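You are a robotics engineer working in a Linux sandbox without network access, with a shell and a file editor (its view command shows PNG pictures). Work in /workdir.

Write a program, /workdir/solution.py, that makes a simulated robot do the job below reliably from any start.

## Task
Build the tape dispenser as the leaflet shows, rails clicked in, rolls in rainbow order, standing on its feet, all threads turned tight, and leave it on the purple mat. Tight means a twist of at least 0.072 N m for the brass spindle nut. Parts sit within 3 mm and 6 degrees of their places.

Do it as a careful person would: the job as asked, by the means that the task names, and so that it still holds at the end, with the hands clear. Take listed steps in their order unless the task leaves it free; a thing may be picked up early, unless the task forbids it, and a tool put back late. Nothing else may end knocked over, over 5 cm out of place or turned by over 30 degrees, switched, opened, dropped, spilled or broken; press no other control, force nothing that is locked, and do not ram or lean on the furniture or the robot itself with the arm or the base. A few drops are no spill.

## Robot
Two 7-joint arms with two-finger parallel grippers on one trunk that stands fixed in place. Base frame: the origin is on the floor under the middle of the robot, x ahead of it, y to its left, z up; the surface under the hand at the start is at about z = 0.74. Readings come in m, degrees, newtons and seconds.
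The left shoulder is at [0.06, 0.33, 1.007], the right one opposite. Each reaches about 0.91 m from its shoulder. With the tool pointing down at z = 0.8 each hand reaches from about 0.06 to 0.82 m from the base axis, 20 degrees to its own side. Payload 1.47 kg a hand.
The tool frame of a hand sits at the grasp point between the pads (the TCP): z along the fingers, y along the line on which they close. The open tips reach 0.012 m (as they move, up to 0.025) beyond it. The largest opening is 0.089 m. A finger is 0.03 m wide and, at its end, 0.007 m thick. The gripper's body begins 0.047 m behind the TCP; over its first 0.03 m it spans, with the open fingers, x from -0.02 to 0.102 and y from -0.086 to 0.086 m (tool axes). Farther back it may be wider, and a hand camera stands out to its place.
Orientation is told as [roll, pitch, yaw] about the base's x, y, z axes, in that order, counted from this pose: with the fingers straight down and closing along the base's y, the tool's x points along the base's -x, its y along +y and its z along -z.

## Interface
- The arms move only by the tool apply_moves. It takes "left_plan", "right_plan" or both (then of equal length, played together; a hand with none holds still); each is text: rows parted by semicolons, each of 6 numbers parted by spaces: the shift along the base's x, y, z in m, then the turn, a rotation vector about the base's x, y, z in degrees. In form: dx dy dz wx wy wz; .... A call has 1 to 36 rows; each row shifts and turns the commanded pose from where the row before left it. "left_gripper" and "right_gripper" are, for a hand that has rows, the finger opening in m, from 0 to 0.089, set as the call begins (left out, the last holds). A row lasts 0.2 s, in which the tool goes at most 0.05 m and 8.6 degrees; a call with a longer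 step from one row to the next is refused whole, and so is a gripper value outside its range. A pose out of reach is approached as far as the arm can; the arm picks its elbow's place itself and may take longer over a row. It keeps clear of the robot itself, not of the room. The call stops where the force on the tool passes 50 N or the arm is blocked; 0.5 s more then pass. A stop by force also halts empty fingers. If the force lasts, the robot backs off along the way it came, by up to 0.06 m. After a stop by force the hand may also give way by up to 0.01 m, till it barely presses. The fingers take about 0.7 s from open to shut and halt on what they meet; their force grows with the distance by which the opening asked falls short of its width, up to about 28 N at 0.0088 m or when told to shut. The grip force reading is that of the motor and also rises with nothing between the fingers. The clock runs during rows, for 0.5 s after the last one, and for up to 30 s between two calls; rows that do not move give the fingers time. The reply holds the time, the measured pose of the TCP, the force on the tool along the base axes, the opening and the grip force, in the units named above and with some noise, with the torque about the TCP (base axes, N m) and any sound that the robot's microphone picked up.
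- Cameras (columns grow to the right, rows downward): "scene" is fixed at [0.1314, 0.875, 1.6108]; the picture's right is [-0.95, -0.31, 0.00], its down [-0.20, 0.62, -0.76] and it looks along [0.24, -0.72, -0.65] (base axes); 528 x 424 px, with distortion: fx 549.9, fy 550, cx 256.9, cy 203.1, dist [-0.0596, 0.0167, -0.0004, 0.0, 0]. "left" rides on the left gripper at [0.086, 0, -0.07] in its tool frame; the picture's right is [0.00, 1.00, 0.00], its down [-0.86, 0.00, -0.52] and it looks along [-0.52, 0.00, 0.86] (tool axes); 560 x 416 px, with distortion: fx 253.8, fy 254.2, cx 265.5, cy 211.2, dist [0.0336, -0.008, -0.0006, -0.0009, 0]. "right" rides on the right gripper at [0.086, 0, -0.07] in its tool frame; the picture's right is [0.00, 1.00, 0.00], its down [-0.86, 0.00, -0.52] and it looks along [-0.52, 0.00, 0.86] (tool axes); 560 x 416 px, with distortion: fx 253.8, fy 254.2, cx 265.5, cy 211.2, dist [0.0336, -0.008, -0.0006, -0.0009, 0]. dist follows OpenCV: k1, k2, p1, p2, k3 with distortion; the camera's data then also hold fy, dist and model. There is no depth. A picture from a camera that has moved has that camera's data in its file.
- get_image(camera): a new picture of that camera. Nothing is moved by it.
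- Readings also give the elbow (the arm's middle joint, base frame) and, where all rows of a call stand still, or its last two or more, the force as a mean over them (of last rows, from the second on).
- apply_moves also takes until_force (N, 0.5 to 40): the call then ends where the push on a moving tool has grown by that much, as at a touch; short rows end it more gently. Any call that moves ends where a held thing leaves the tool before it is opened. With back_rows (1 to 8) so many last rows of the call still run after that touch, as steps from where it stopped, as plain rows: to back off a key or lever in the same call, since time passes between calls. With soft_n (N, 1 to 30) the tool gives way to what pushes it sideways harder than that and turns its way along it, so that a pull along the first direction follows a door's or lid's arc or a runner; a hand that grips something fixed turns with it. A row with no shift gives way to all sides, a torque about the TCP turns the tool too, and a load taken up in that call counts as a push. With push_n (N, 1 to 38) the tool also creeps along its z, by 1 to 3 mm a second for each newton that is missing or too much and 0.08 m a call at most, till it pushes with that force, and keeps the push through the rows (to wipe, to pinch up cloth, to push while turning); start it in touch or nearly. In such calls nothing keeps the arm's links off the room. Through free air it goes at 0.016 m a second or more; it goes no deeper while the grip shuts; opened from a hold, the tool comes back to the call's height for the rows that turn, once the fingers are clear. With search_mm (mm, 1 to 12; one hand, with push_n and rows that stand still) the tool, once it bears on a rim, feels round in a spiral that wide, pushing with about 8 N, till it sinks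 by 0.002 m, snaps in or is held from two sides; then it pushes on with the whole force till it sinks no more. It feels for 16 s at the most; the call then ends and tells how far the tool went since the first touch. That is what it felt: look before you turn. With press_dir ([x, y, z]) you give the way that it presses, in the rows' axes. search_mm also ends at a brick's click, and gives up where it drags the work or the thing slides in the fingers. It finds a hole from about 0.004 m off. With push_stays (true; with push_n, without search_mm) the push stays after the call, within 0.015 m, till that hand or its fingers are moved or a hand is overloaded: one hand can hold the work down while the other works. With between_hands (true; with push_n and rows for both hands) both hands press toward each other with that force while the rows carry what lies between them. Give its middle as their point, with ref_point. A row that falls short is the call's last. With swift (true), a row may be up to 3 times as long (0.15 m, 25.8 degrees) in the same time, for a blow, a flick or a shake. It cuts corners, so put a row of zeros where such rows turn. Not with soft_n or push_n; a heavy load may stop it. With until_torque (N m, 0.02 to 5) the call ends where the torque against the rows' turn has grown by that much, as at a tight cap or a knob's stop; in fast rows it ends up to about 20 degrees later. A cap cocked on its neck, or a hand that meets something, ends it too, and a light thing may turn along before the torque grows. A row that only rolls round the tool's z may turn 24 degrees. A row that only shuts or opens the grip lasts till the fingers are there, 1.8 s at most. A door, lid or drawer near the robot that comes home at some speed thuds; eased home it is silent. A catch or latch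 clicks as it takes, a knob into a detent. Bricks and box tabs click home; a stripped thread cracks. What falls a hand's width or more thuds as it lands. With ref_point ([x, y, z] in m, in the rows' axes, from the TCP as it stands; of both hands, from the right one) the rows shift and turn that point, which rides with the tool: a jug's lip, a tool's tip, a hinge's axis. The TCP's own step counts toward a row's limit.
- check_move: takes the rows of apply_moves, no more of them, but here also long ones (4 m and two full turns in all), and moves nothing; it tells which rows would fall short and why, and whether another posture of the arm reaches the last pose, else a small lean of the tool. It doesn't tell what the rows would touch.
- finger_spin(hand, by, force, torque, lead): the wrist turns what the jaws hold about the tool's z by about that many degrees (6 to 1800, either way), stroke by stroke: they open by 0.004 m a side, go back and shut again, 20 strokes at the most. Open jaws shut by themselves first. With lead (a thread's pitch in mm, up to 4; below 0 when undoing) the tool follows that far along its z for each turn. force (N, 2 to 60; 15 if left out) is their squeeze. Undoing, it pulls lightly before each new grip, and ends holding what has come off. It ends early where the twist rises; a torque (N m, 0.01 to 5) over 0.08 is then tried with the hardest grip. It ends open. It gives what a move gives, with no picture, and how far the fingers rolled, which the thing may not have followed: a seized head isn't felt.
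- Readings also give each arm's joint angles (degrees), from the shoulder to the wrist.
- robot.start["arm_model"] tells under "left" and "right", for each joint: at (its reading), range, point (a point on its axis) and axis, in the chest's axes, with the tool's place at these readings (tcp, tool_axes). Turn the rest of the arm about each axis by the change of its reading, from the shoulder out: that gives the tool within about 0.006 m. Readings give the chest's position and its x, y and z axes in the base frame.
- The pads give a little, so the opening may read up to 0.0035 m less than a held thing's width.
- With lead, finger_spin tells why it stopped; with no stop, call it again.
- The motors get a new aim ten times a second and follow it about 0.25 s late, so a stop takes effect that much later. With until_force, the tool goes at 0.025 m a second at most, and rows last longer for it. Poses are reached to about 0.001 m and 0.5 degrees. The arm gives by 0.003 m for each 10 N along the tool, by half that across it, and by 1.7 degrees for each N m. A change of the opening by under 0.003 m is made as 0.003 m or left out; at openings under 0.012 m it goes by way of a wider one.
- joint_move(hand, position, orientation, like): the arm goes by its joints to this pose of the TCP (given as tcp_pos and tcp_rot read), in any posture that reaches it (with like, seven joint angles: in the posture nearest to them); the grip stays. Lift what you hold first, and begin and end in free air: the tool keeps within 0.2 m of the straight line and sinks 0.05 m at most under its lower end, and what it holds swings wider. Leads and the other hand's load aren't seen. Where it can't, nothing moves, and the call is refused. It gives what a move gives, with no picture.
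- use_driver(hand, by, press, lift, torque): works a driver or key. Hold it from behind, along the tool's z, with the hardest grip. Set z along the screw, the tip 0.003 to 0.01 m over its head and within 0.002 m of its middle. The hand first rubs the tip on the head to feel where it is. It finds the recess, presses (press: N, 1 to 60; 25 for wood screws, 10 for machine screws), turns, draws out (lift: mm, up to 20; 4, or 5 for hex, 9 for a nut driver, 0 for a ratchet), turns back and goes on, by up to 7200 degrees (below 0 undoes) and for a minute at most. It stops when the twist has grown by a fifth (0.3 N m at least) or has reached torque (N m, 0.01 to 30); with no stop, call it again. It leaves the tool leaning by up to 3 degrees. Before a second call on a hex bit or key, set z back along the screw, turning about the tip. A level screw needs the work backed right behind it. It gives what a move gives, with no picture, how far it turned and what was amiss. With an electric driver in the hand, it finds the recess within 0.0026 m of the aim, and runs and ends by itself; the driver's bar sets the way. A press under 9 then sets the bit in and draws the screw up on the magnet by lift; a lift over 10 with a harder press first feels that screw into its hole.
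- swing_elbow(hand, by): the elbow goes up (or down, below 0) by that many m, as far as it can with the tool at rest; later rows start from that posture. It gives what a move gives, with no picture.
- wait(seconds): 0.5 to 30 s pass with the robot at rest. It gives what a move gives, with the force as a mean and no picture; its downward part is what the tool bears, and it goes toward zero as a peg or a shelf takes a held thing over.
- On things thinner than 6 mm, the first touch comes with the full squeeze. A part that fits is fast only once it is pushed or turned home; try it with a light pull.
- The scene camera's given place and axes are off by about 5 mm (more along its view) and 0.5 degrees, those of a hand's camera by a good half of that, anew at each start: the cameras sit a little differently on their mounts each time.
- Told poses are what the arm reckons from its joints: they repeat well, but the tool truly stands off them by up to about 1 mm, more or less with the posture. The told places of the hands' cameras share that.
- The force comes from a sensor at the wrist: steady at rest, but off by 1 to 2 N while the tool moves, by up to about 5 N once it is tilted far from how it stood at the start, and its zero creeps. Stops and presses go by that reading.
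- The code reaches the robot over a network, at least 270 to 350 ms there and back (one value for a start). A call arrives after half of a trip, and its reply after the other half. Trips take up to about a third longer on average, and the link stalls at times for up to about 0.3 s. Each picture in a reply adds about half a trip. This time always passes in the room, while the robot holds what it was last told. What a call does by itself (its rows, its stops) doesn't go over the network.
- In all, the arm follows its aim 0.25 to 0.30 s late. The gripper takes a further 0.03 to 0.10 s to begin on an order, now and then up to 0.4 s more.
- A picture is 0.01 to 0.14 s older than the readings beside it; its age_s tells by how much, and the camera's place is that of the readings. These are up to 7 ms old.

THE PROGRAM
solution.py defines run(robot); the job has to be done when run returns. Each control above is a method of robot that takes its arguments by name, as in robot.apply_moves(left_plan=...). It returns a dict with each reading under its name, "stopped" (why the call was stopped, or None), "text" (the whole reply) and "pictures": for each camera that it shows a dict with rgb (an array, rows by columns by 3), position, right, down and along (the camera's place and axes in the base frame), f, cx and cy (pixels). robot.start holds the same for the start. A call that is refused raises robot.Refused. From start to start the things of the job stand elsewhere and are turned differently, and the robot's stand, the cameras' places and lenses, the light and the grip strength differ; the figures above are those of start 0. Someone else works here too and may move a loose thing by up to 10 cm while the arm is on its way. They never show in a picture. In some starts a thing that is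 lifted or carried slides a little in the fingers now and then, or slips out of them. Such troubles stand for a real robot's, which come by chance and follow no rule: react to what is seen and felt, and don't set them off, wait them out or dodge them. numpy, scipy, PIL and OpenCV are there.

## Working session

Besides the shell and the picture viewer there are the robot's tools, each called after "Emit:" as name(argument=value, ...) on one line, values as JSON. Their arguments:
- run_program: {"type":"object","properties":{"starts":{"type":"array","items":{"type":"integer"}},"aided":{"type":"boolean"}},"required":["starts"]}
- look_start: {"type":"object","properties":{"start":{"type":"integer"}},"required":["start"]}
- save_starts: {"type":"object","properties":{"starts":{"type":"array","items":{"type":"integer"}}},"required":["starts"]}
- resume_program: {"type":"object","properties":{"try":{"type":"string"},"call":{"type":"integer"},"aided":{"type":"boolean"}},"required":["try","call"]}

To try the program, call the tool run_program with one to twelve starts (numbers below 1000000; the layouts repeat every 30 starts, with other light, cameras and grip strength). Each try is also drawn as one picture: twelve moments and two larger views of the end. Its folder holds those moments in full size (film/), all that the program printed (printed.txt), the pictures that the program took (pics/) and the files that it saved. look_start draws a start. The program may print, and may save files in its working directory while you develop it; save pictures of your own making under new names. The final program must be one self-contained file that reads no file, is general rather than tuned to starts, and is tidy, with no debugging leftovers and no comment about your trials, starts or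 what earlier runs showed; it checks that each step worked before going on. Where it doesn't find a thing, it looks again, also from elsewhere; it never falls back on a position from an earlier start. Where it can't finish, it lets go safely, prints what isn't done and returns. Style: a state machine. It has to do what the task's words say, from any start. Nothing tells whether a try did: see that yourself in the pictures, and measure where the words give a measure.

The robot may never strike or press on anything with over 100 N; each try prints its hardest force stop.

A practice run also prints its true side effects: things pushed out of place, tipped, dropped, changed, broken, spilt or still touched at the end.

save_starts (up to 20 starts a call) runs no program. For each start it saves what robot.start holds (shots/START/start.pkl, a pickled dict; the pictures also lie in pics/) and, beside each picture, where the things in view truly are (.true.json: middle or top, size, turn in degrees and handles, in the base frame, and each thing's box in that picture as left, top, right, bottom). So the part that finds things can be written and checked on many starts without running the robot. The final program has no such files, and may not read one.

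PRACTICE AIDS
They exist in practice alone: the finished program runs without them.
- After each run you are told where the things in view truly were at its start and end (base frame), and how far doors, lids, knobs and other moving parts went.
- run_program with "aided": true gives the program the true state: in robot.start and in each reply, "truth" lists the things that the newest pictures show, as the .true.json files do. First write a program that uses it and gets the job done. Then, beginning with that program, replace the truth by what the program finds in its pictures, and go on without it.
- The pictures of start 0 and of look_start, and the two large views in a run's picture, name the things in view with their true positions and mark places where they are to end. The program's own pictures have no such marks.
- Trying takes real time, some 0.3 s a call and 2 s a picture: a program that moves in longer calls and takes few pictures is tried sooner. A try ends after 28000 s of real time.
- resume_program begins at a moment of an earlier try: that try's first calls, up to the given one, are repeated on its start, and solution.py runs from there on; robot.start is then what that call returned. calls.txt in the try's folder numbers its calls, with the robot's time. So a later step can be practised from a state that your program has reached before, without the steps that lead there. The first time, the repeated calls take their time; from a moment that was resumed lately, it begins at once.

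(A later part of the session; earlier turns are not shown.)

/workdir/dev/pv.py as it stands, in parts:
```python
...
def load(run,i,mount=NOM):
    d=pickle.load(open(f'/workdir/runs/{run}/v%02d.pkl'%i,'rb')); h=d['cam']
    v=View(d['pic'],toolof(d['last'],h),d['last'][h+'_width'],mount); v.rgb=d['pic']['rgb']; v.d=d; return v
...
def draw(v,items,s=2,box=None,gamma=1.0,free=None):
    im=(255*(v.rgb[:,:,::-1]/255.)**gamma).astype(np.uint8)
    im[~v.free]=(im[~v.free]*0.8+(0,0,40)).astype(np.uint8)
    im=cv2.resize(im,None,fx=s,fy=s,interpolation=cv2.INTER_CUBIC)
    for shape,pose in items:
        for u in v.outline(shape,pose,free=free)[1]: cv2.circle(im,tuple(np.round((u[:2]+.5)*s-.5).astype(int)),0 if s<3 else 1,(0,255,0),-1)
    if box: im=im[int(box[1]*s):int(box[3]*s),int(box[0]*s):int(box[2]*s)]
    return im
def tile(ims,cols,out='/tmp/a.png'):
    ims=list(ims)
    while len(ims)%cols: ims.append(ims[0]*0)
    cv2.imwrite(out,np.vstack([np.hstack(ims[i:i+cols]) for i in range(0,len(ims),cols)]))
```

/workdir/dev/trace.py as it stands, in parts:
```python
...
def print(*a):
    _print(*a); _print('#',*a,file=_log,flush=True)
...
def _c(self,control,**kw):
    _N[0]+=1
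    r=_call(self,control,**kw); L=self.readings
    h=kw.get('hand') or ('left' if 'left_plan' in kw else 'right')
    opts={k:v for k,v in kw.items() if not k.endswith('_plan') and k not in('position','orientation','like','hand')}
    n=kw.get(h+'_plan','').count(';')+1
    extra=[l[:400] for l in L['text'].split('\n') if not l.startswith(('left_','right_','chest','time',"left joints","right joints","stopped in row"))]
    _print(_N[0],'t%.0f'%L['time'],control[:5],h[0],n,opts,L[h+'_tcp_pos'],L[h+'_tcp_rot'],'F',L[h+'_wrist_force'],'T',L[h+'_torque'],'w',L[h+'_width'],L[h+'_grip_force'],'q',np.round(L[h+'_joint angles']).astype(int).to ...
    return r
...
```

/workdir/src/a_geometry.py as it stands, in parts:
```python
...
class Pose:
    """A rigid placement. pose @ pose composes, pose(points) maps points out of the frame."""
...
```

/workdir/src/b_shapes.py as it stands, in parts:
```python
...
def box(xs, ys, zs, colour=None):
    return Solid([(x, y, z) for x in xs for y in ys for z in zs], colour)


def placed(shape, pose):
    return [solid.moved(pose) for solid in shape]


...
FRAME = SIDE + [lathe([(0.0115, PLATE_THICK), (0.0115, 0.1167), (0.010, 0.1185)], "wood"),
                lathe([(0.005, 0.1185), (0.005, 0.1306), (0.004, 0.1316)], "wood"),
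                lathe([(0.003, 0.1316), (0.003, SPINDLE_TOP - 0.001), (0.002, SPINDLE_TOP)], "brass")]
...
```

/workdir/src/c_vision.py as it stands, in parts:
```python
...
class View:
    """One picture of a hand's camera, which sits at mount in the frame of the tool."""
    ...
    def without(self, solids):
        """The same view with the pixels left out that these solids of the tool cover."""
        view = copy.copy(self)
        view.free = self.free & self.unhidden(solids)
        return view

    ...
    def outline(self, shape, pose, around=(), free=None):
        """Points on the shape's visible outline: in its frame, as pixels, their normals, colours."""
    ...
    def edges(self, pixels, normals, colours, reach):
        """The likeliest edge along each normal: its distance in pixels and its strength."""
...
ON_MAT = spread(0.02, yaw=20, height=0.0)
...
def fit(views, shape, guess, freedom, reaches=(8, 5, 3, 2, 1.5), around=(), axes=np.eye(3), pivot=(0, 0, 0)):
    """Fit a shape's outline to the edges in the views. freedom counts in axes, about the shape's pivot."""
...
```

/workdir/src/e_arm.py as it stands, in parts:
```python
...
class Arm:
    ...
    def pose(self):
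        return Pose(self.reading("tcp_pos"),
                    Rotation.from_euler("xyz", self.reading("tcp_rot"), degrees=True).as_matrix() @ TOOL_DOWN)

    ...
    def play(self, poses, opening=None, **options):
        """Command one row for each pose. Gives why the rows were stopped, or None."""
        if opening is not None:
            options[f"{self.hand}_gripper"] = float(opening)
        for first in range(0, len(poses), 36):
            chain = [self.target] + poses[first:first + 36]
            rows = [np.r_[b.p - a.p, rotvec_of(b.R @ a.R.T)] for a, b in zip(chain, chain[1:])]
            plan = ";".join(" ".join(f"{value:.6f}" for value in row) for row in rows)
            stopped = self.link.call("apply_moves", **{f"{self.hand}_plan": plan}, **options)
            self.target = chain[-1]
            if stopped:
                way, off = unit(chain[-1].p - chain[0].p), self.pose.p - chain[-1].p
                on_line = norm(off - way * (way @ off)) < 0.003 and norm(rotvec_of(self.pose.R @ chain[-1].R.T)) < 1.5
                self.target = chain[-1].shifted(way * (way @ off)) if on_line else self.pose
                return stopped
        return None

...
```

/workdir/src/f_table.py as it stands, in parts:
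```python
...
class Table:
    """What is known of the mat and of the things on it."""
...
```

Emit:
run_program(starts=[0], aided=true)

```text
start 0: the program ran to its end; ended at 360 s after 189 calls; force stops 0; side effects: washi nut is still touched; picture: runs/009_start0/film.png
truly, at the start (base frame, m): purple mat top [0.386, -0.177, 0.752], turned -88.0 degrees; dispenser frame middle [0.432, -0.179, 0.822], turned -88.0 degrees; red washi roll middle [0.386, -0.042, 0.759], turned 92.0 degrees; orange washi roll middle [0.465, 0.101, 0.759], turned 92.0 degrees; yellow washi roll middle [0.38, 0.098, 0.759], turned 92.0 degrees; green washi roll middle [0.471, -0.039, 0.759], turned 92.0 degrees; teal washi roll middle [0.468, 0.031, 0.759], turned 92.0 degrees; blue washi roll middle [0.377, 0.167, 0.759], turned 92.0 degrees; purple washi roll middle [0.462, 0.171, 0.759], turned 92.0 degrees; end plate middle [0.389, -0.36, 0.758], turned -88.0 degrees; tape rail middle [0.511, -0.395, 0.819], turned 92.0 degrees; tape rail middle [0.513, -0.45, 0.819], turned 92.0 degrees; brass spindle nut middle [0.404, -0.477, 0.759], turned 92.0 degrees; black washi roll middle [0.383, 0.028, 0.759], turned 92.0 degrees; purple project board middle [0.386, -0.177, 0.764], turned -88.0 degrees; dispenser leaflet middle [0.761, -0.065, 0.873], turned -102.0 degrees
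truly, at the end (base frame, m): purple mat top [0.387, -0.177, 0.752], turned -88.0 degrees; dispenser frame middle [0.352, -0.174, 0.822], turned -60.0 degrees; red washi roll middle [0.351, -0.171, 0.771], turned 93.0 degrees; orange washi roll middle [0.35, -0.172, 0.786], turned 73.0 degrees; yellow washi roll middle [0.35, -0.172, 0.801], turned 73.0 degrees; green washi roll middle [0.35, -0.172, 0.816], turned 57.0 degrees; teal washi roll middle [0.35, -0.172, 0.831], turned 92.0 degrees; blue washi roll middle [0.35, -0.172, 0.846], turned 85.0 degrees; purple washi roll middle [0.35, -0.172, 0.861], turned 89.0 degrees; end plate middle [0.353, -0.174, 0.878], turned -59.0 degrees; tape rail middle [0.387, -0.168, 0.819], turned 116.0 degrees; tape rail middle [0.33, -0.201, 0.819], turned -16.0 degrees; brass spindle nut middle [0.351, -0.172, 0.897], turned 94.0 degrees; purple project board middle [0.387, -0.177, 0.764], turned -88.0 degrees; black washi roll middle [0.383, 0.028, 0.759], turned 92.0 degrees; dispenser leaflet middle [0.761, -0.065, 0.873], turned -102.0 degrees
999999999998 heard: snap 0.003777820991923808 [-6.5 -1.3 22.1]
tune left 0.8452914798206278 [ 0.3519 -0.1711  0.7521] 30.48388758392859
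seen red roll [-2.3885 -0.967   0.    ] -3.62933208874378
width 0.0389
gauge red roll [ 0.7033 -0.0306 -0.5391] [ 0.0362  0.459  -0.    ] 0.9056603773584906 159
frame True [-3.4575 -2.5035  0.    ] 0.11112373271488352
roll down True 0.11734068453138868 0.012
seen orange roll [-2.4907 -0.4635  0.    ] -3.251505555433482
width 0.0389
gauge orange roll [ 0.6908  0.0163 -0.6617] [ 0.0175  0.6616 -0.    ] 0.949685534591195 159
frame True [1.8259 1.4827 0.    ] 0.12172374939542863
roll down False 0.0716626749829975 0.027
seen yellow roll [-2.8565 -0.6944  0.    ] -4.61970720136506
width 0.0389
gauge yellow roll [ 0.5007  0.0283 -0.462 ] [ 0.0247  0.6647 -0.    ] 0.9559748427672956 159
frame True [-0.1879 -0.1614  0.    ] -0.05738745181118432
roll down False 0.07196280676684907 0.041999999999999996
seen green roll [-1.9373 -0.7329  0.    ] 5.856695339765565
width 0.0389
gauge green roll [ 0.4851  0.0109 -0.6252] [ 0.0041  0.554  -0.    ] 0.8616352201257862 159
frame True [-2.007  -1.1286  0.    ] 0.06219738271755659
roll down True 0.11732805221098441 0.056999999999999995
seen teal roll [-2.1241 -0.2377  0.    ] 0.8351301655750092
width 0.0401
gauge teal roll [ 0.4671 -0.0159 -0.6325] [0.0214 0.3998 0.    ] 0.9325153374233128 163
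frame True [2.3036 1.5025 0.    ] 0.1042679408133651
roll down False 0.07263198101445589 0.072
seen blue roll [-2.602  -0.5135  0.    ] 1.326541441273065
width 0.0401
gauge blue roll [ 0.2364 -0.0231 -0.4939] [ 0.0323  0.4541 -0.    ] 0.8827160493827161 162
frame True [-2.0976 -1.7188  0.    ] -0.21965897997135286
roll down True 0.1183940551161412 0.087
seen purple roll [-2.5805 -0.3472  0.    ] -7.819141682223602
width 0.0401
gauge purple roll [ 0.5225 -0.0039 -0.3129] [0.0211 0.4652 0.    ] 0.845679012345679 162
frame True [-0.1191  0.145   0.    ] -0.03145859050651012
roll down True 0.11701494096896303 0.102
seen end plate [-1.8843 -1.1622  0.    ] 0.08898504971688226
width 0.054
gauge end plate [-0.2816  0.2694  0.1121] [-0.0076  0.0223  0.0059] 0.705 200
frame True [2.3521 1.0741 0.    ] 0.5857744103026334
plate down True 0.13217516704751509 
plate down True 0.1320800400185772 
seen nut [-1.5621 -1.7526  0.    ] -1.3694531089075213
width 0.0216
gauge nut [-0.3095 -0.0417  0.1671] [0.0035 1.0366 0.    ] 1.0 38
frame True [-2.7095 -0.9648  0.    ] -0.5649780046317829
nut down True 0.13723367694884303
```

```bash
cd /workdir; sed -n 12,125p runs/009_start0/trace.txt | sed 's/stopped in row/STOP/; s/(right hand): the force on the tool changed by as much as was asked; the comma//; s/(left hand): the force on the tool changed by as much as was asked; the comman//; s/apply //; s/_gripper//' | cut -c1-200
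```

```text
11 LOOK right None 
# seen frame [-0.8364 -0.5673  0.    ] -0.0932997918786782
12 t27 r 1 {} [0.4325, -0.1756, 0.9264] [-0.1, 0.1, -177.6] F [-0.3, -0.1, -0.2] T [0.01, -0.05, 0.0] w 0.0499 0.1 q [-8, -12, 30, 135, 7, 56, 14]  
13 t30 r 12 {'until_force': 8} [0.4323, -0.1754, 0.8665] [-0.1, 0.0, -177.6] F [0.1, 0.1, 0.0] T [-0.02, 0.01, 0.01] w 0.0499 0.0 q [-9, -5, 31, 140, 4, 44, 17]  
14 t32 r 4 {'right': 0.0} [0.4325, -0.1755, 0.8669] [-0.1, 0.1, -177.6] F [-0.1, -0.4, 0.2] T [0.03, -0.01, 0.0] w 0.0228 28.1 q [-9, -5, 31, 140, 4, 44, 17]  
# width 0.0228
15 t33 r 2 {} [0.4321, -0.175, 0.8795] [-0.1, 0.1, -177.6] F [-0.1, -0.1, -0.8] T [0.0, -0.01, 0.0] w 0.0228 28.1 q [-8, -6, 31, 139, 5, 47, 17]  
16 t36 r 8 {} [0.3511, -0.1699, 0.8825] [0.0, 0.2, -150.1] F [-0.3, 0.2, -0.8] T [-0.03, -0.04, 0.0] w 0.0228 27.5 q [0, -23, 29, 152, 14, 49, -12]  
17 LOOK right frame dispenser frame true-believed [-0.2 -0.4 -0.1] yaw -60.0 tilt 0 z [0.768, 0.909]
# gauge frame [-1.2799  0.1191 -0.3655] [ 0.0263 -1.4178  0.4546] 0.7533039647577092 227
18 t40 r 13 {'until_force': 4} [0.3526, -0.1698, 0.8667] [0.0, 1.3, -149.6] F [-0.2, 0.1, 0.3] T [0.02, 0.05, 0.01] w 0.0228 28.1 q [0, -21, 30, 154, 15, 45, -13] STOP 13 nded pose now lies on the row
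# down at [ 0.3511 -0.1708  0.7521]
19 t42 r 4 {'right': 0.05} [0.3516, -0.1702, 0.8671] [0.0, 1.3, -149.6] F [-0.1, 0.0, 0.0] T [-0.02, -0.02, 0.0] w 0.0497 0.1 q [0, -21, 30, 154, 15, 45, -13]  
20 t46 r 16 {'right': 0.089} [0.3507, -0.171, 0.9316] [-0.2, 0.0, 118.7] F [0.2, 0.0, 0.1] T [-0.02, 0.04, 0.0] w 0.0888 0.0 q [-17, -34, 42, 146, 25, 63, 69]  
21 LOOK right None 
22 t53 r 27 {'right': 0.089} [0.3531, -0.171, 0.9314] [0.2, 0.0, -61.2] F [0.0, 0.3, 0.0] T [-0.06, 0.0, 0.0] w 0.0888 0.1 q [18, -25, 10, 147, 5, 58, -94]  
23 LOOK right None 
# tune right 0.9202185792349726 [ 0.3522 -0.1701  0.7519] 30.35580977874276
24 t59 r 19 {'right': 0.03} [0.5118, -0.3949, 0.9164] [0.1, -0.3, -177.8] F [-0.2, -0.1, -0.1] T [0.0, -0.03, -0.01] w 0.0295 0.0 q [-10, 1, 2, 124, 0, 55, -10]  
25 LOOK right None 
# seen first rail [-1.4147 -0.8734  0.    ] 0.01665349022408691
26 t61 r 1 {} [0.5105, -0.3955, 0.9112] [0.1, -0.3, -177.8] F [0.1, 0.1, 0.0] T [-0.01, 0.01, 0.01] w 0.0295 0.0 q [-10, 1, 2, 125, 0, 54, -10]  
27 t63 r 9 {'until_force': 8} [0.5108, -0.3954, 0.8662] [0.1, -0.3, -177.8] F [0.0, -0.1, 0.3] T [-0.01, 0.0, 0.0] w 0.0295 0.0 q [-10, 5, 2, 128, 0, 47, -10]  
28 t65 r 4 {'right': 0.0} [0.5107, -0.3954, 0.8665] [0.0, -0.3, -177.8] F [-0.3, 0.1, 0.1] T [0.03, -0.05, 0.0] w 0.012 28.2 q [-10, 5, 2, 128, 0, 47, -10]  
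# width 0.012
29 t67 r 2 {} [0.5102, -0.3954, 0.8787] [0.1, -0.3, -177.8] F [0.1, 0.3, -0.3] T [-0.05, 0.01, -0.01] w 0.012 28.0 q [-10, 4, 2, 128, 0, 49, -10]  
30 t69 r 2 {} [0.5107, -0.3955, 0.917] [0.1, -0.1, -177.8] F [-0.2, 0.2, -0.4] T [-0.04, -0.04, 0.0] w 0.012 28.1 q [-10, 1, 2, 125, 0, 55, -10]  
31 t73 r 16 {} [0.3882, -0.1665, 0.8822] [0.0, -0.2, -154.2] F [-0.3, 0.1, -0.2] T [-0.03, -0.05, -0.01] w 0.012 27.5 q [8, -13, 18, 145, 6, 48, -4]  
32 LOOK right first rail tape rail true-believed [ 0.1 -0.2  0.3] yaw 116.0 tilt 1 z [0.771, 0.898]
# gauge first rail [-0.0706 -0.0224 -0.0191] [ 0.0829  0.0653 -0.    ] 0.9777777777777777 90
# frame True [ 0.2252 -0.749   0.    ] 0.32578247322626197
33 t75 r 2 {} [0.3877, -0.1671, 0.8768] [0.0, -0.2, -154.2] F [-0.3, 0.0, -0.1] T [-0.01, -0.04, 0.0] w 0.012 28.0 q [8, -13, 18, 146, 6, 47, -4]  
34 t78 r 8 {'until_force': 4} [0.3883, -0.167, 0.8678] [0.0, -0.2, -154.2] F [-0.2, 0.1, 0.5] T [-0.02, -0.01, 0.0] w 0.012 27.8 q [8, -12, 19, 146, 5, 45, -3] STOP 8 (right hand): the force on the to
# touch True 0.005319448830807261
35 t79 r 4 {} [0.3895, -0.1661, 0.8676] [0.1, -0.1, -154.2] F [-1.4, -0.5, 9.8] T [-0.06, 0.08, 0.0] w 0.012 27.6 q [8, -11, 19, 146, 5, 45, -3]  
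# pressed 0.004  0.005119451627725979 [-1.4 -0.5  9.8]
36 t81 r 2 {} [0.3904, -0.1662, 0.8674] [-0.1, 0.1, -154.2] F [-1.6, 0.1, 13.0] T [-0.1, 0.13, 0.0] w 0.012 28.0 q [8, -11, 19, 146, 5, 44, -4]  
# pressed 0.0055  0.004921407848561876 [-1.6  0.1 13. ]
37 t82 r 2 {} [0.3905, -0.1657, 0.8673] [0.1, 0.2, -154.2] F [-1.0, -0.6, 14.8] T [-0.05, 0.09, 0.0] w 0.012 28.2 q [8, -11, 19, 146, 5, 44, -3]  
# pressed 0.006999999999999999  0.0048219326123958295 [-1.  -0.6 14.8]
38 t83 r 2 {} [0.3903, -0.1655, 0.8665] [0.1, 0.3, -154.2] F [-3.1, -0.4, 17.2] T [0.0, 0.03, 0.0] w 0.012 27.9 q [8, -11, 19, 146, 5, 44, -3]  ['heard: snap']
# pressed 0.008499999999999999 heard: snap 0.004023432682375705 [-3.1 -0.4 17.2]
39 t85 r 4 {} [0.3879, -0.167, 0.8665] [0.1, -0.1, -154.2] F [0.2, -0.2, 0.2] T [0.03, -0.06, 0.0] w 0.012 27.3 q [8, -12, 19, 147, 5, 45, -3]  
40 t87 r 4 {'right': 0.024} [0.388, -0.167, 0.8665] [0.1, -0.1, -154.2] F [0.0, 0.0, 0.2] T [0.0, 0.01, -0.01] w 0.0235 0.0 q [8, -11, 19, 146, 5, 45, -3]  
41 t90 r 14 {'right': 0.03} [0.5128, -0.4511, 0.9168] [0.2, -0.1, -177.5] F [-0.2, 0.1, -0.1] T [-0.03, -0.03, 0.0] w 0.0295 0.0 q [-11, 3, -4, 122, 0, 55, -17]  
42 LOOK right None 
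# seen second rail [ 0.4135 -0.1653  0.    ] 0.17863312559668998
43 t92 r 1 {} [0.5129, -0.4511, 0.9115] [0.1, -0.1, -177.5] F [-0.1, 0.0, 0.1] T [-0.02, -0.01, -0.01] w 0.0295 0.0 q [-11, 4, -4, 122, 0, 54, -18]  
44 t95 r 9 {'until_force': 8} [0.5127, -0.4514, 0.8665] [0.1, -0.1, -177.5] F [-0.2, 0.1, 0.2] T [-0.04, -0.03, 0.0] w 0.0295 0.1 q [-11, 7, -4, 126, 0, 47, -18]  
45 t97 r 4 {'right': 0.0} [0.5126, -0.4512, 0.8666] [0.1, -0.1, -177.5] F [0.1, 0.5, 0.4] T [0.0, -0.01, 0.0] w 0.012 27.9 q [-11, 7, -4, 126, 0, 47, -18]  
# width 0.012
46 t98 r 2 {} [0.5131, -0.451, 0.8789] [0.1, -0.1, -177.5] F [-0.1, 0.2, -0.3] T [-0.02, 0.0, -0.01] w 0.012 28.0 q [-11, 6, -4, 125, 0, 49, -18]  
47 t99 r 2 {} [0.5128, -0.4513, 0.919] [0.2, -0.1, -177.5] F [-0.2, 0.1, -0.3] T [-0.02, -0.04, 0.0] w 0.012 28.2 q [-11, 3, -4, 122, 0, 55, -17]  
48 t104 r 20 {} [0.3309, -0.2009, 0.8824] [0.3, 0.0, 74.8] F [-0.2, -0.4, -0.1] T [0.06, -0.04, -0.01] w 0.012 27.6 q [-4, -30, 29, 157, 19, 52, 116]  
49 LOOK right second rail tape rail true-believed [0.7 0.1 0.2] yaw -15.0 tilt 0 z [0.772, 0.898]
# gauge second rail [-0.1895 -0.1384 -0.0733] [ 0.0895 -0.3185  0.    ] 0.9887640449438202 89
# frame True [-0.3474 -0.7083  0.    ] -0.060592630137595194
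50 t106 r 2 {} [0.3302, -0.2024, 0.8774] [0.3, 0.0, 74.8] F [-0.2, -0.1, -0.1] T [0.01, -0.03, -0.01] w 0.012 27.8 q [-4, -30, 29, 157, 19, 51, 116]  
51 t107 r 2 {} [0.3299, -0.2011, 0.8776] [0.3, 0.0, 74.9] F [-0.1, 0.0, 0.2] T [0.0, -0.02, -0.01] w 0.012 27.9 q [-4, -30, 30, 157, 19, 51, 116]  
52 t108 r 2 {} [0.331, -0.2008, 0.8773] [0.3, 0.0, 74.8] F [0.2, 0.0, -0.2] T [-0.01, 0.03, -0.01] w 0.012 28.0 q [-4, -30, 30, 157, 19, 51, 116]  
53 t111 r 8 {'until_force': 4} [0.3314, -0.2006, 0.868] [0.3, 0.0, 74.8] F [0.2, 0.1, 0.7] T [-0.02, 0.02, -0.01] w 0.012 27.8 q [-4, -28, 30, 158, 19, 49, 116] STOP 8 (right hand): the force on the t
# touch True 0.005476595627419645
54 t113 r 4 {} [0.3322, -0.1999, 0.8677] [0.3, 0.0, 74.9] F [-1.8, -0.6, 10.3] T [-0.12, 0.18, -0.01] w 0.012 28.5 q [-4, -28, 30, 158, 19, 49, 116]  
# pressed 0.004  0.005176595627419567 [-1.8 -0.6 10.3]
55 t114 r 2 {} [0.3332, -0.2001, 0.8674] [0.4, -0.1, 74.9] F [-3.2, -0.3, 14.7] T [-0.03, 0.22, -0.01] w 0.012 27.5 q [-4, -28, 30, 158, 19, 49, 116]  
# pressed 0.0055  0.0048776740133783525 [-3.2 -0.3 14.7]
56 t115 r 2 {} [0.3335, -0.1996, 0.8673] [0.3, 0.0, 74.9] F [-3.2, -0.8, 16.8] T [-0.1, 0.29, -0.01] w 0.012 27.7 q [-4, -28, 30, 158, 19, 49, 116]  
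# pressed 0.006999999999999999  0.0047765956274195 [-3.2 -0.8 16.8]
57 t116 r 2 {} [0.3335, -0.1996, 0.8674] [0.2, -0.1, 74.9] F [-3.1, -0.4, 18.7] T [-0.13, 0.3, -0.01] w 0.012 28.7 q [-4, -28, 30, 158, 19, 48, 116]  
# pressed 0.008499999999999999  0.004876742606805706 [-3.1 -0.4 18.7]
58 t118 r 2 {} [0.333, -0.1997, 0.8663] [0.3, -0.2, 74.9] F [-6.5, -1.3, 22.1] T [0.0, 0.28, 0.01] w 0.012 27.7 q [-4, -28, 30, 158, 19, 48, 116]  ['heard: snap']
# pressed 0.009999999999999998 heard: snap 0.003777820991923808 [-6.5 -1.3 22.1]
59 t120 r 5 {} [0.3311, -0.2006, 0.8664] [0.0, -0.1, 74.9] F [-0.3, -0.1, 0.4] T [0.03, -0.09, -0.01] w 0.012 28.5 q [-4, -28, 30, 158, 19, 48, 116]  
60 t121 r 4 {'right': 0.024} [0.3312, -0.2007, 0.8664] [0.0, -0.2, 74.9] F [-0.1, -0.3, 0.1] T [0.04, -0.02, -0.01] w 0.0235 0.0 q [-4, -28, 30, 158, 19, 48, 116]  
61 t126 r 19 {} [0.3015, -0.4291, 0.9993] [-0.1, 0.1, 179.7] F [0.1, 0.0, 0.1] T [-0.01, 0.01, 0.0] w 0.0235 0.1 q [6, -48, -22, 148, -16, 79, -5]  
62 t132 l 23 {'left': 0.089} [0.3514, -0.1718, 0.9313] [0.3, 0.1, 30.0] F [-0.4, 0.5, -0.2] T [-0.08, -0.06, 0.0] w 0.0888 0.0 q [31, 27, 35, 92, -17, 66, -80]  
63 LOOK left None 
64 t138 l 27 {'left': 0.089} [0.3505, -0.1712, 0.9314] [0.2, 0.1, -149.6] F [-0.4, 0.4, -0.2] T [-0.05, -0.06, 0.01] w 0.0888 0.2 q [53, 23, 8, 93, -4, 64, 93]  
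65 LOOK left None 
# tune left 0.8452914798206278 [ 0.3519 -0.1711  0.7521] 30.48388758392859
66 t142 l 10 {'left': 0.054} [0.388, -0.0404, 0.8087] [0.1, 0.1, -135.0] F [-0.3, 0.5, -0.2] T [-0.07, -0.05, 0.01] w 0.054 0.0 q [45, 18, 3, 122, -2, 40, 95]  
67 LOOK left None 
# seen red roll [-2.3885 -0.967   0.    ] -3.62933208874378
68 t144 l 1 {} [0.3863, -0.0416, 0.8033] [0.1, 0.1, -135.0] F [-0.3, 0.5, -0.2] T [-0.07, -0.04, 0.01] w 0.054 0.0 q [46, 19, 3, 123, -2, 39, 95]  
69 t146 l 5 {'until_force': 8} [0.3863, -0.0409, 0.7788] [0.1, 0.1, -135.0] F [-0.4, 0.4, 0.0] T [-0.06, -0.06, 0.01] w 0.054 0.1 q [46, 22, 3, 123, -2, 35, 95]  
70 t148 l 4 {'left': 0.0} [0.3863, -0.041, 0.7792] [0.1, 0.1, -135.0] F [-0.4, 0.5, 0.0] T [-0.06, -0.05, 0.01] w 0.0389 27.5 q [46, 22, 3, 123, -2, 35, 95]  
# width 0.0389
71 t149 l 2 {} [0.3864, -0.0412, 0.7905] [0.1, 0.1, -135.0] F [-0.2, 0.6, -0.2] T [-0.09, -0.02, 0.0] w 0.0389 27.7 q [46, 20, 3, 123, -2, 37, 95]  
72 t152 l 12 {} [0.3554, -0.1687, 0.9364] [0.1, 0.0, -149.6] F [-0.4, 0.7, -0.2] T [-0.1, -0.05, 0.0] w 0.0389 27.4 q [52, 23, 9, 93, -4, 65, 92]  
73 LOOK left red roll red washi roll true-believed [0.6 0.3 0.3] yaw 77.0 tilt 0 z [0.909, 0.924]
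# gauge red roll [ 0.7033 -0.0306 -0.5391] [ 0.0362  0.459  -0.    ] 0.9056603773584906 159
# frame True [-3.4575 -2.5035  0.    ] 0.11112373271488352
74 t154 l 3 {} [0.3511, -0.1716, 0.9067] [0.1, 0.0, -149.6] F [-0.1, 0.3, -0.1] T [-0.05, -0.02, 0.01] w 0.0389 27.6 q [52, 24, 9, 95, -4, 61, 93]  
75 t155 l 2 {} [0.3502, -0.1718, 0.907] [0.1, 0.0, -149.7] F [-0.4, 0.4, 0.0] T [-0.06, -0.06, 0.0] w 0.0389 27.6 q [52, 24, 9, 95, -4, 61, 93]  
76 t157 l 15 {'until_force': 5} [0.3512, -0.1726, 0.896] [0.0, 0.0, -149.6] F [0.2, 1.2, 0.5] T [-0.03, -0.07, 0.01] w 0.0389 27.0 q [52, 25, 9, 96, -4, 59, 93] STOP 5 (left hand): the force on the to
# roll down True 0.11734068453138868 0.012
77 t159 l 4 {'left': 0.048} [0.3504, -0.1722, 0.8962] [0.1, 0.0, -149.6] F [0.0, 0.4, 0.1] T [-0.06, 0.0, 0.01] w 0.048 0.0 q [52, 25, 9, 96, -4, 59, 93]  ['heard: thud']
78 t161 l 4 {'left': 0.048} [0.3504, -0.1722, 0.9367] [0.1, 0.0, -149.6] F [-0.4, 0.2, -0.4] T [-0.02, -0.06, 0.01] w 0.048 0.1 q [52, 23, 9, 92, -4, 65, 93]  
79 LOOK left None 
80 t165 l 13 {'left': 0.054} [0.4673, 0.102, 0.8095] [0.1, -0.1, -135.2] F [-0.5, 0.2, -0.3] T [-0.02, -0.08, 0.01] w 0.054 0.1 q [32, 14, -2, 129, 1, 38, 73]  
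81 LOOK left None 
# seen orange roll [-2.4907 -0.4635  0.    ] -3.251505555433482
82 t167 l 1 {} [0.4639, 0.101, 0.8039] [0.0, -0.1, -135.2] F [-0.3, 0.3, -0.2] T [-0.04, -0.04, 0.01] w 0.054 0.0 q [32, 14, -2, 129, 1, 37, 74]  
83 t168 l 5 {'until_force': 8} [0.4645, 0.1012, 0.7792] [0.1, -0.1, -135.2] F [-0.3, 0.6, -0.1] T [-0.08, -0.04, 0.01] w 0.054 0.1 q [32, 17, -2, 130, 1, 33, 73]  
84 t170 l 4 {'left': 0.0} [0.4643, 0.101, 0.7792] [0.1, -0.1, -135.2] F [-0.2, 0.4, 0.1] T [-0.05, -0.03, 0.01] w 0.0389 28.4 q [32, 17, -2, 130, 1, 33, 73]  
# width 0.0389
85 t172 l 2 {} [0.4644, 0.1011, 0.7911] [0.1, -0.1, -135.2] F [-0.4, 0.0, -0.1] T [0.01, -0.05, 0.0] w 0.0389 27.8 q [32, 16, -2, 130, 1, 35, 74]  
86 t176 l 18 {} [0.3497, -0.1734, 0.9371] [0.1, 0.0, -149.6] F [-0.4, 0.3, 0.0] T [-0.03, -0.07, 0.0] w 0.0389 27.9 q [51, 23, 10, 92, -4, 65, 93]  
87 LOOK left orange roll orange washi roll true-believed [-0.1  0.2 -0.4] yaw 78.0 tilt 0 z [0.91, 0.925]
# gauge orange roll [ 0.6908  0.0163 -0.6617] [ 0.0175  0.6616 -0.    ] 0.949685534591195 159
# frame True [1.8259 1.4827 0.    ] 0.12172374939542863
88 t178 l 3 {} [0.3506, -0.1721, 0.9064] [0.1, 0.0, -149.6] F [-0.3, 0.4, -0.2] T [-0.05, -0.04, 0.01] w 0.0389 28.3 q [51, 24, 10, 95, -5, 61, 94]  
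89 t182 l 15 {'until_force': 5} [0.3511, -0.1721, 0.8502] [0.1, 0.0, -149.6] F [-0.3, 0.4, -0.2] T [-0.04, -0.05, 0.01] w 0.0389 27.5 q [52, 28, 10, 99, -6, 53, 94]  
# roll down False 0.0716626749829975 0.027
```

View /workdir/runs/009_start0/film.png

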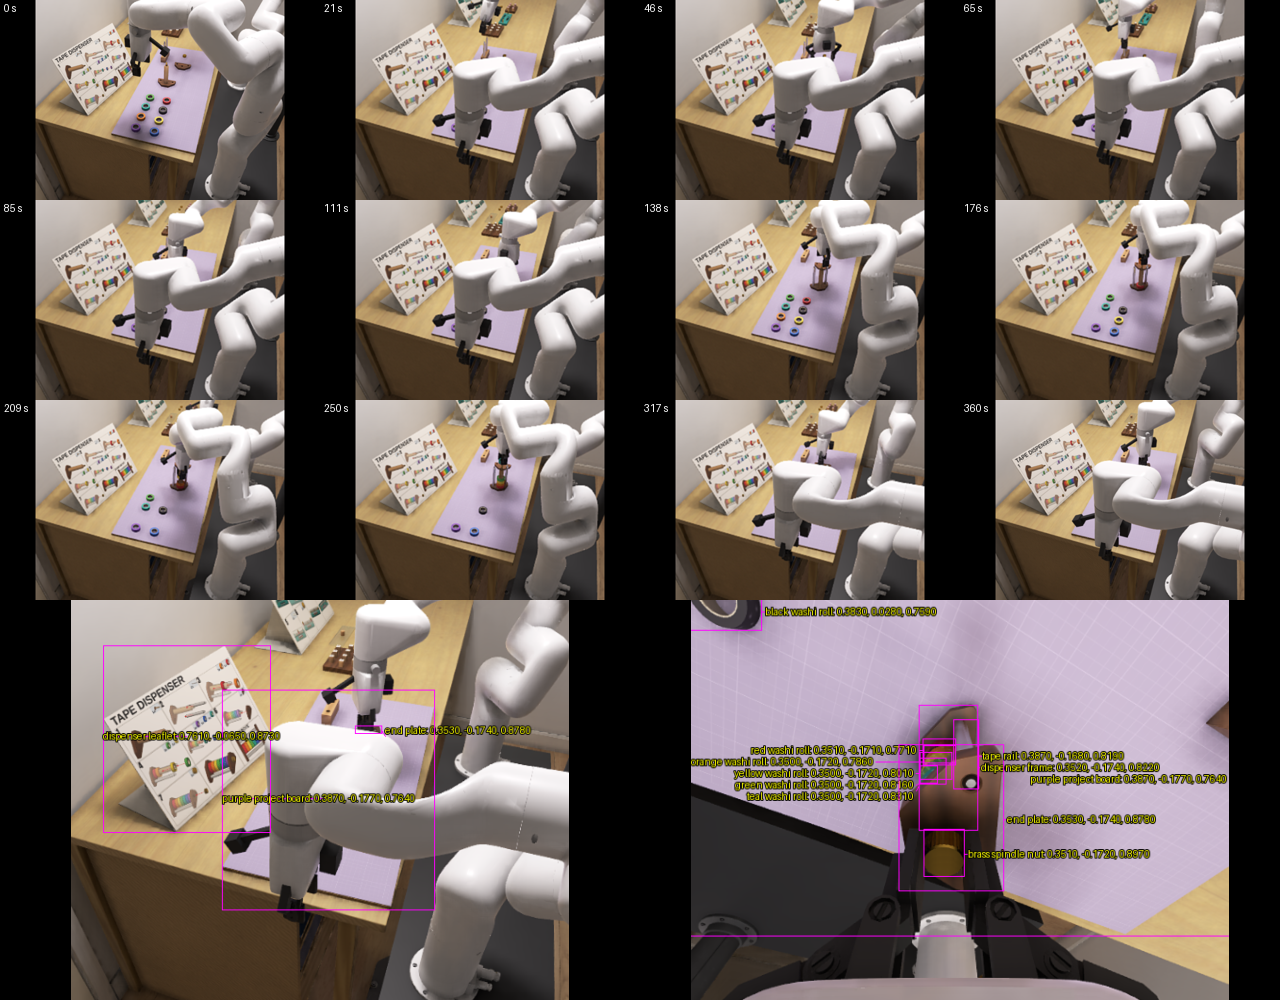

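```bash
cd /workdir && cat >> dev/pv.py <<'E'
def rundir(run):
    return glob.glob('/workdir/runs/%s*'%run)[0] if not os.path.isdir('/workdir/runs/'+run) else '/workdir/runs/'+run
def looks(run): return [int(f[-7:-4]) for f in sorted(glob.glob(rundir(run)+'/v???.pkl'))]
_T=[]
def shot(run,n):
    R=rundir(run); d=pickle.load(open(R+'/v%03d.pkl'%n,'rb'))
    pngs=sorted((f for f in glob.glob(R+'/pics/*.png') if not os.path.basename(f).startswith('000_')),key=lambda f:int(os.path.basename(f).split('_')[0]))
    rgb=cv2.imread(pngs[looks(run).index(n)])[:,:,::-1].copy()
    v=View(dict(d['pic'],rgb=rgb),Pose(*d['tool']),d['width'],Pose(*d['mount'])); v.rgb=rgb; v.d=d
    if not _T: _T.append(Table())
    v.parts={p.name:p for p in _T[0].parts}
    v.poses={k:Pose(*x) for k,x in d['parts'].items()}
    v.load=d['load'] and v.parts[d['load']]; v.grip=d['load'] and Pose(*d['grip'])
    v.around=sum((placed(v.parts[k].shape,v.poses[k]) for k in d['fitted']),[])
    return v
def dots(v,outs,s=2,box=None,gamma=1.0):
    im=draw(v,[],s,None,gamma)
    for o in outs:
        if len(o[0]):
            dist,st=v.edges(o[1],o[2],o[3],1.5)
            for u,dd,ss in zip(o[1],dist,st): cv2.circle(im,tuple(np.round((u[:2]+.5)*s-.5).astype(int)),1,(0,255,0) if abs(dd)<.8 and ss>.008 else (0,0,255),-1)
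    if box: im=im[int(box[1]*s):int(box[3]*s),int(box[0]*s):int(box[2]*s)]
    return im
E
grep LOOK runs/009_start0/trace.txt | cut -c1-120 | tail -28; cat > /tmp/t8.py <<'E'
exec(open('/workdir/dev/pv.py').read())
ims=[]
L=[n for n in looks('009') if shot('009',n).load][3:]
for n in L[:1]+L[3:5]+L[6:8]+L[-2:-1]:
    v=shot('009',n); w=v.without(placed(v.load.shape,v.grip))
    m=fit([w],FRAME,v.poses['frame'],ON_MAT,around=v.around); print(n,v.load.name,m.pose.p,m.pose.yaw,m.support,m.count)
    ims.append(dots(w,[w.outline(FRAME,m.pose,v.around)],3,(170,70,370,310)))
tile(ims,3)
E
python /tmp/t8.py
```

```text
67 LOOK left None 
73 LOOK left red roll red washi roll true-believed [0.6 0.3 0.3] yaw 77.0 tilt 0 z [0.909, 0.924]
79 LOOK left None 
81 LOOK left None 
87 LOOK left orange roll orange washi roll true-believed [-0.1  0.2 -0.4] yaw 78.0 tilt 0 z [0.91, 0.925]
92 LOOK left None 
94 LOOK left None 
100 LOOK left yellow roll yellow washi roll true-believed [-0.  -0.2 -0.2] yaw 78.0 tilt 0 z [0.91, 0.925]
107 LOOK left None 
109 LOOK left None 
115 LOOK left green roll green washi roll true-believed [ 0.3 -0.4 -0. ] yaw 78.0 tilt 0 z [0.911, 0.926]
120 LOOK left None 
122 LOOK left None 
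128 LOOK left teal roll teal washi roll true-believed [0.2 0.1 0.1] yaw 93.0 tilt 0 z [0.91, 0.925]
133 LOOK left None 
135 LOOK left None 
141 LOOK left blue roll blue washi roll true-believed [-0.7 -0.3 -0.4] yaw 93.0 tilt 0 z [0.91, 0.925]
146 LOOK left None 
148 LOOK left None 
154 LOOK left purple roll purple washi roll true-believed [ 0.1 -0.3  0.3] yaw 92.0 tilt 0 z [0.911, 0.926]
161 LOOK left None 
164 LOOK right None 
170 LOOK right end plate end plate true-believed [ 0.5 -0.1 -0.2] yaw -60.0 tilt 0 z [0.909, 0.921]
173 LOOK right end plate end plate true-believed [ 0.   0.5 -2.5] yaw -60.0 tilt 0 z [0.884, 0.897]
178 LOOK right None 
180 LOOK right None 
186 LOOK right nut brass spindle nut true-believed [ 0.8  0.3 -0.2] yaw 92.0 tilt 0 z [0.91, 0.924]
189 LOOK right nut brass spindle nut true-believed [1.5 0.4 0.8] yaw 94.0 tilt 0 z [0.89, 0.904]
73 red roll [ 0.3498 -0.1727  0.752 ] 30.51015604363364 0.8053097345132744 113
115 green roll [ 0.3494 -0.1725  0.752 ] 30.63754442539528 0.8666666666666667 105
128 teal roll [ 0.3517 -0.171   0.752 ] 30.741812366208645 0.888 125
154 purple roll [ 0.3495 -0.1725  0.752 ] 30.490694795730782 0.8349514563106796 103
170 end plate [ 0.3519 -0.1715  0.752 ] 31.076469206033416 0.7803030303030303 132
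186 nut [ 0.3492 -0.1724  0.752 ] 30.511491201401633 0.8823529411764706 68
```

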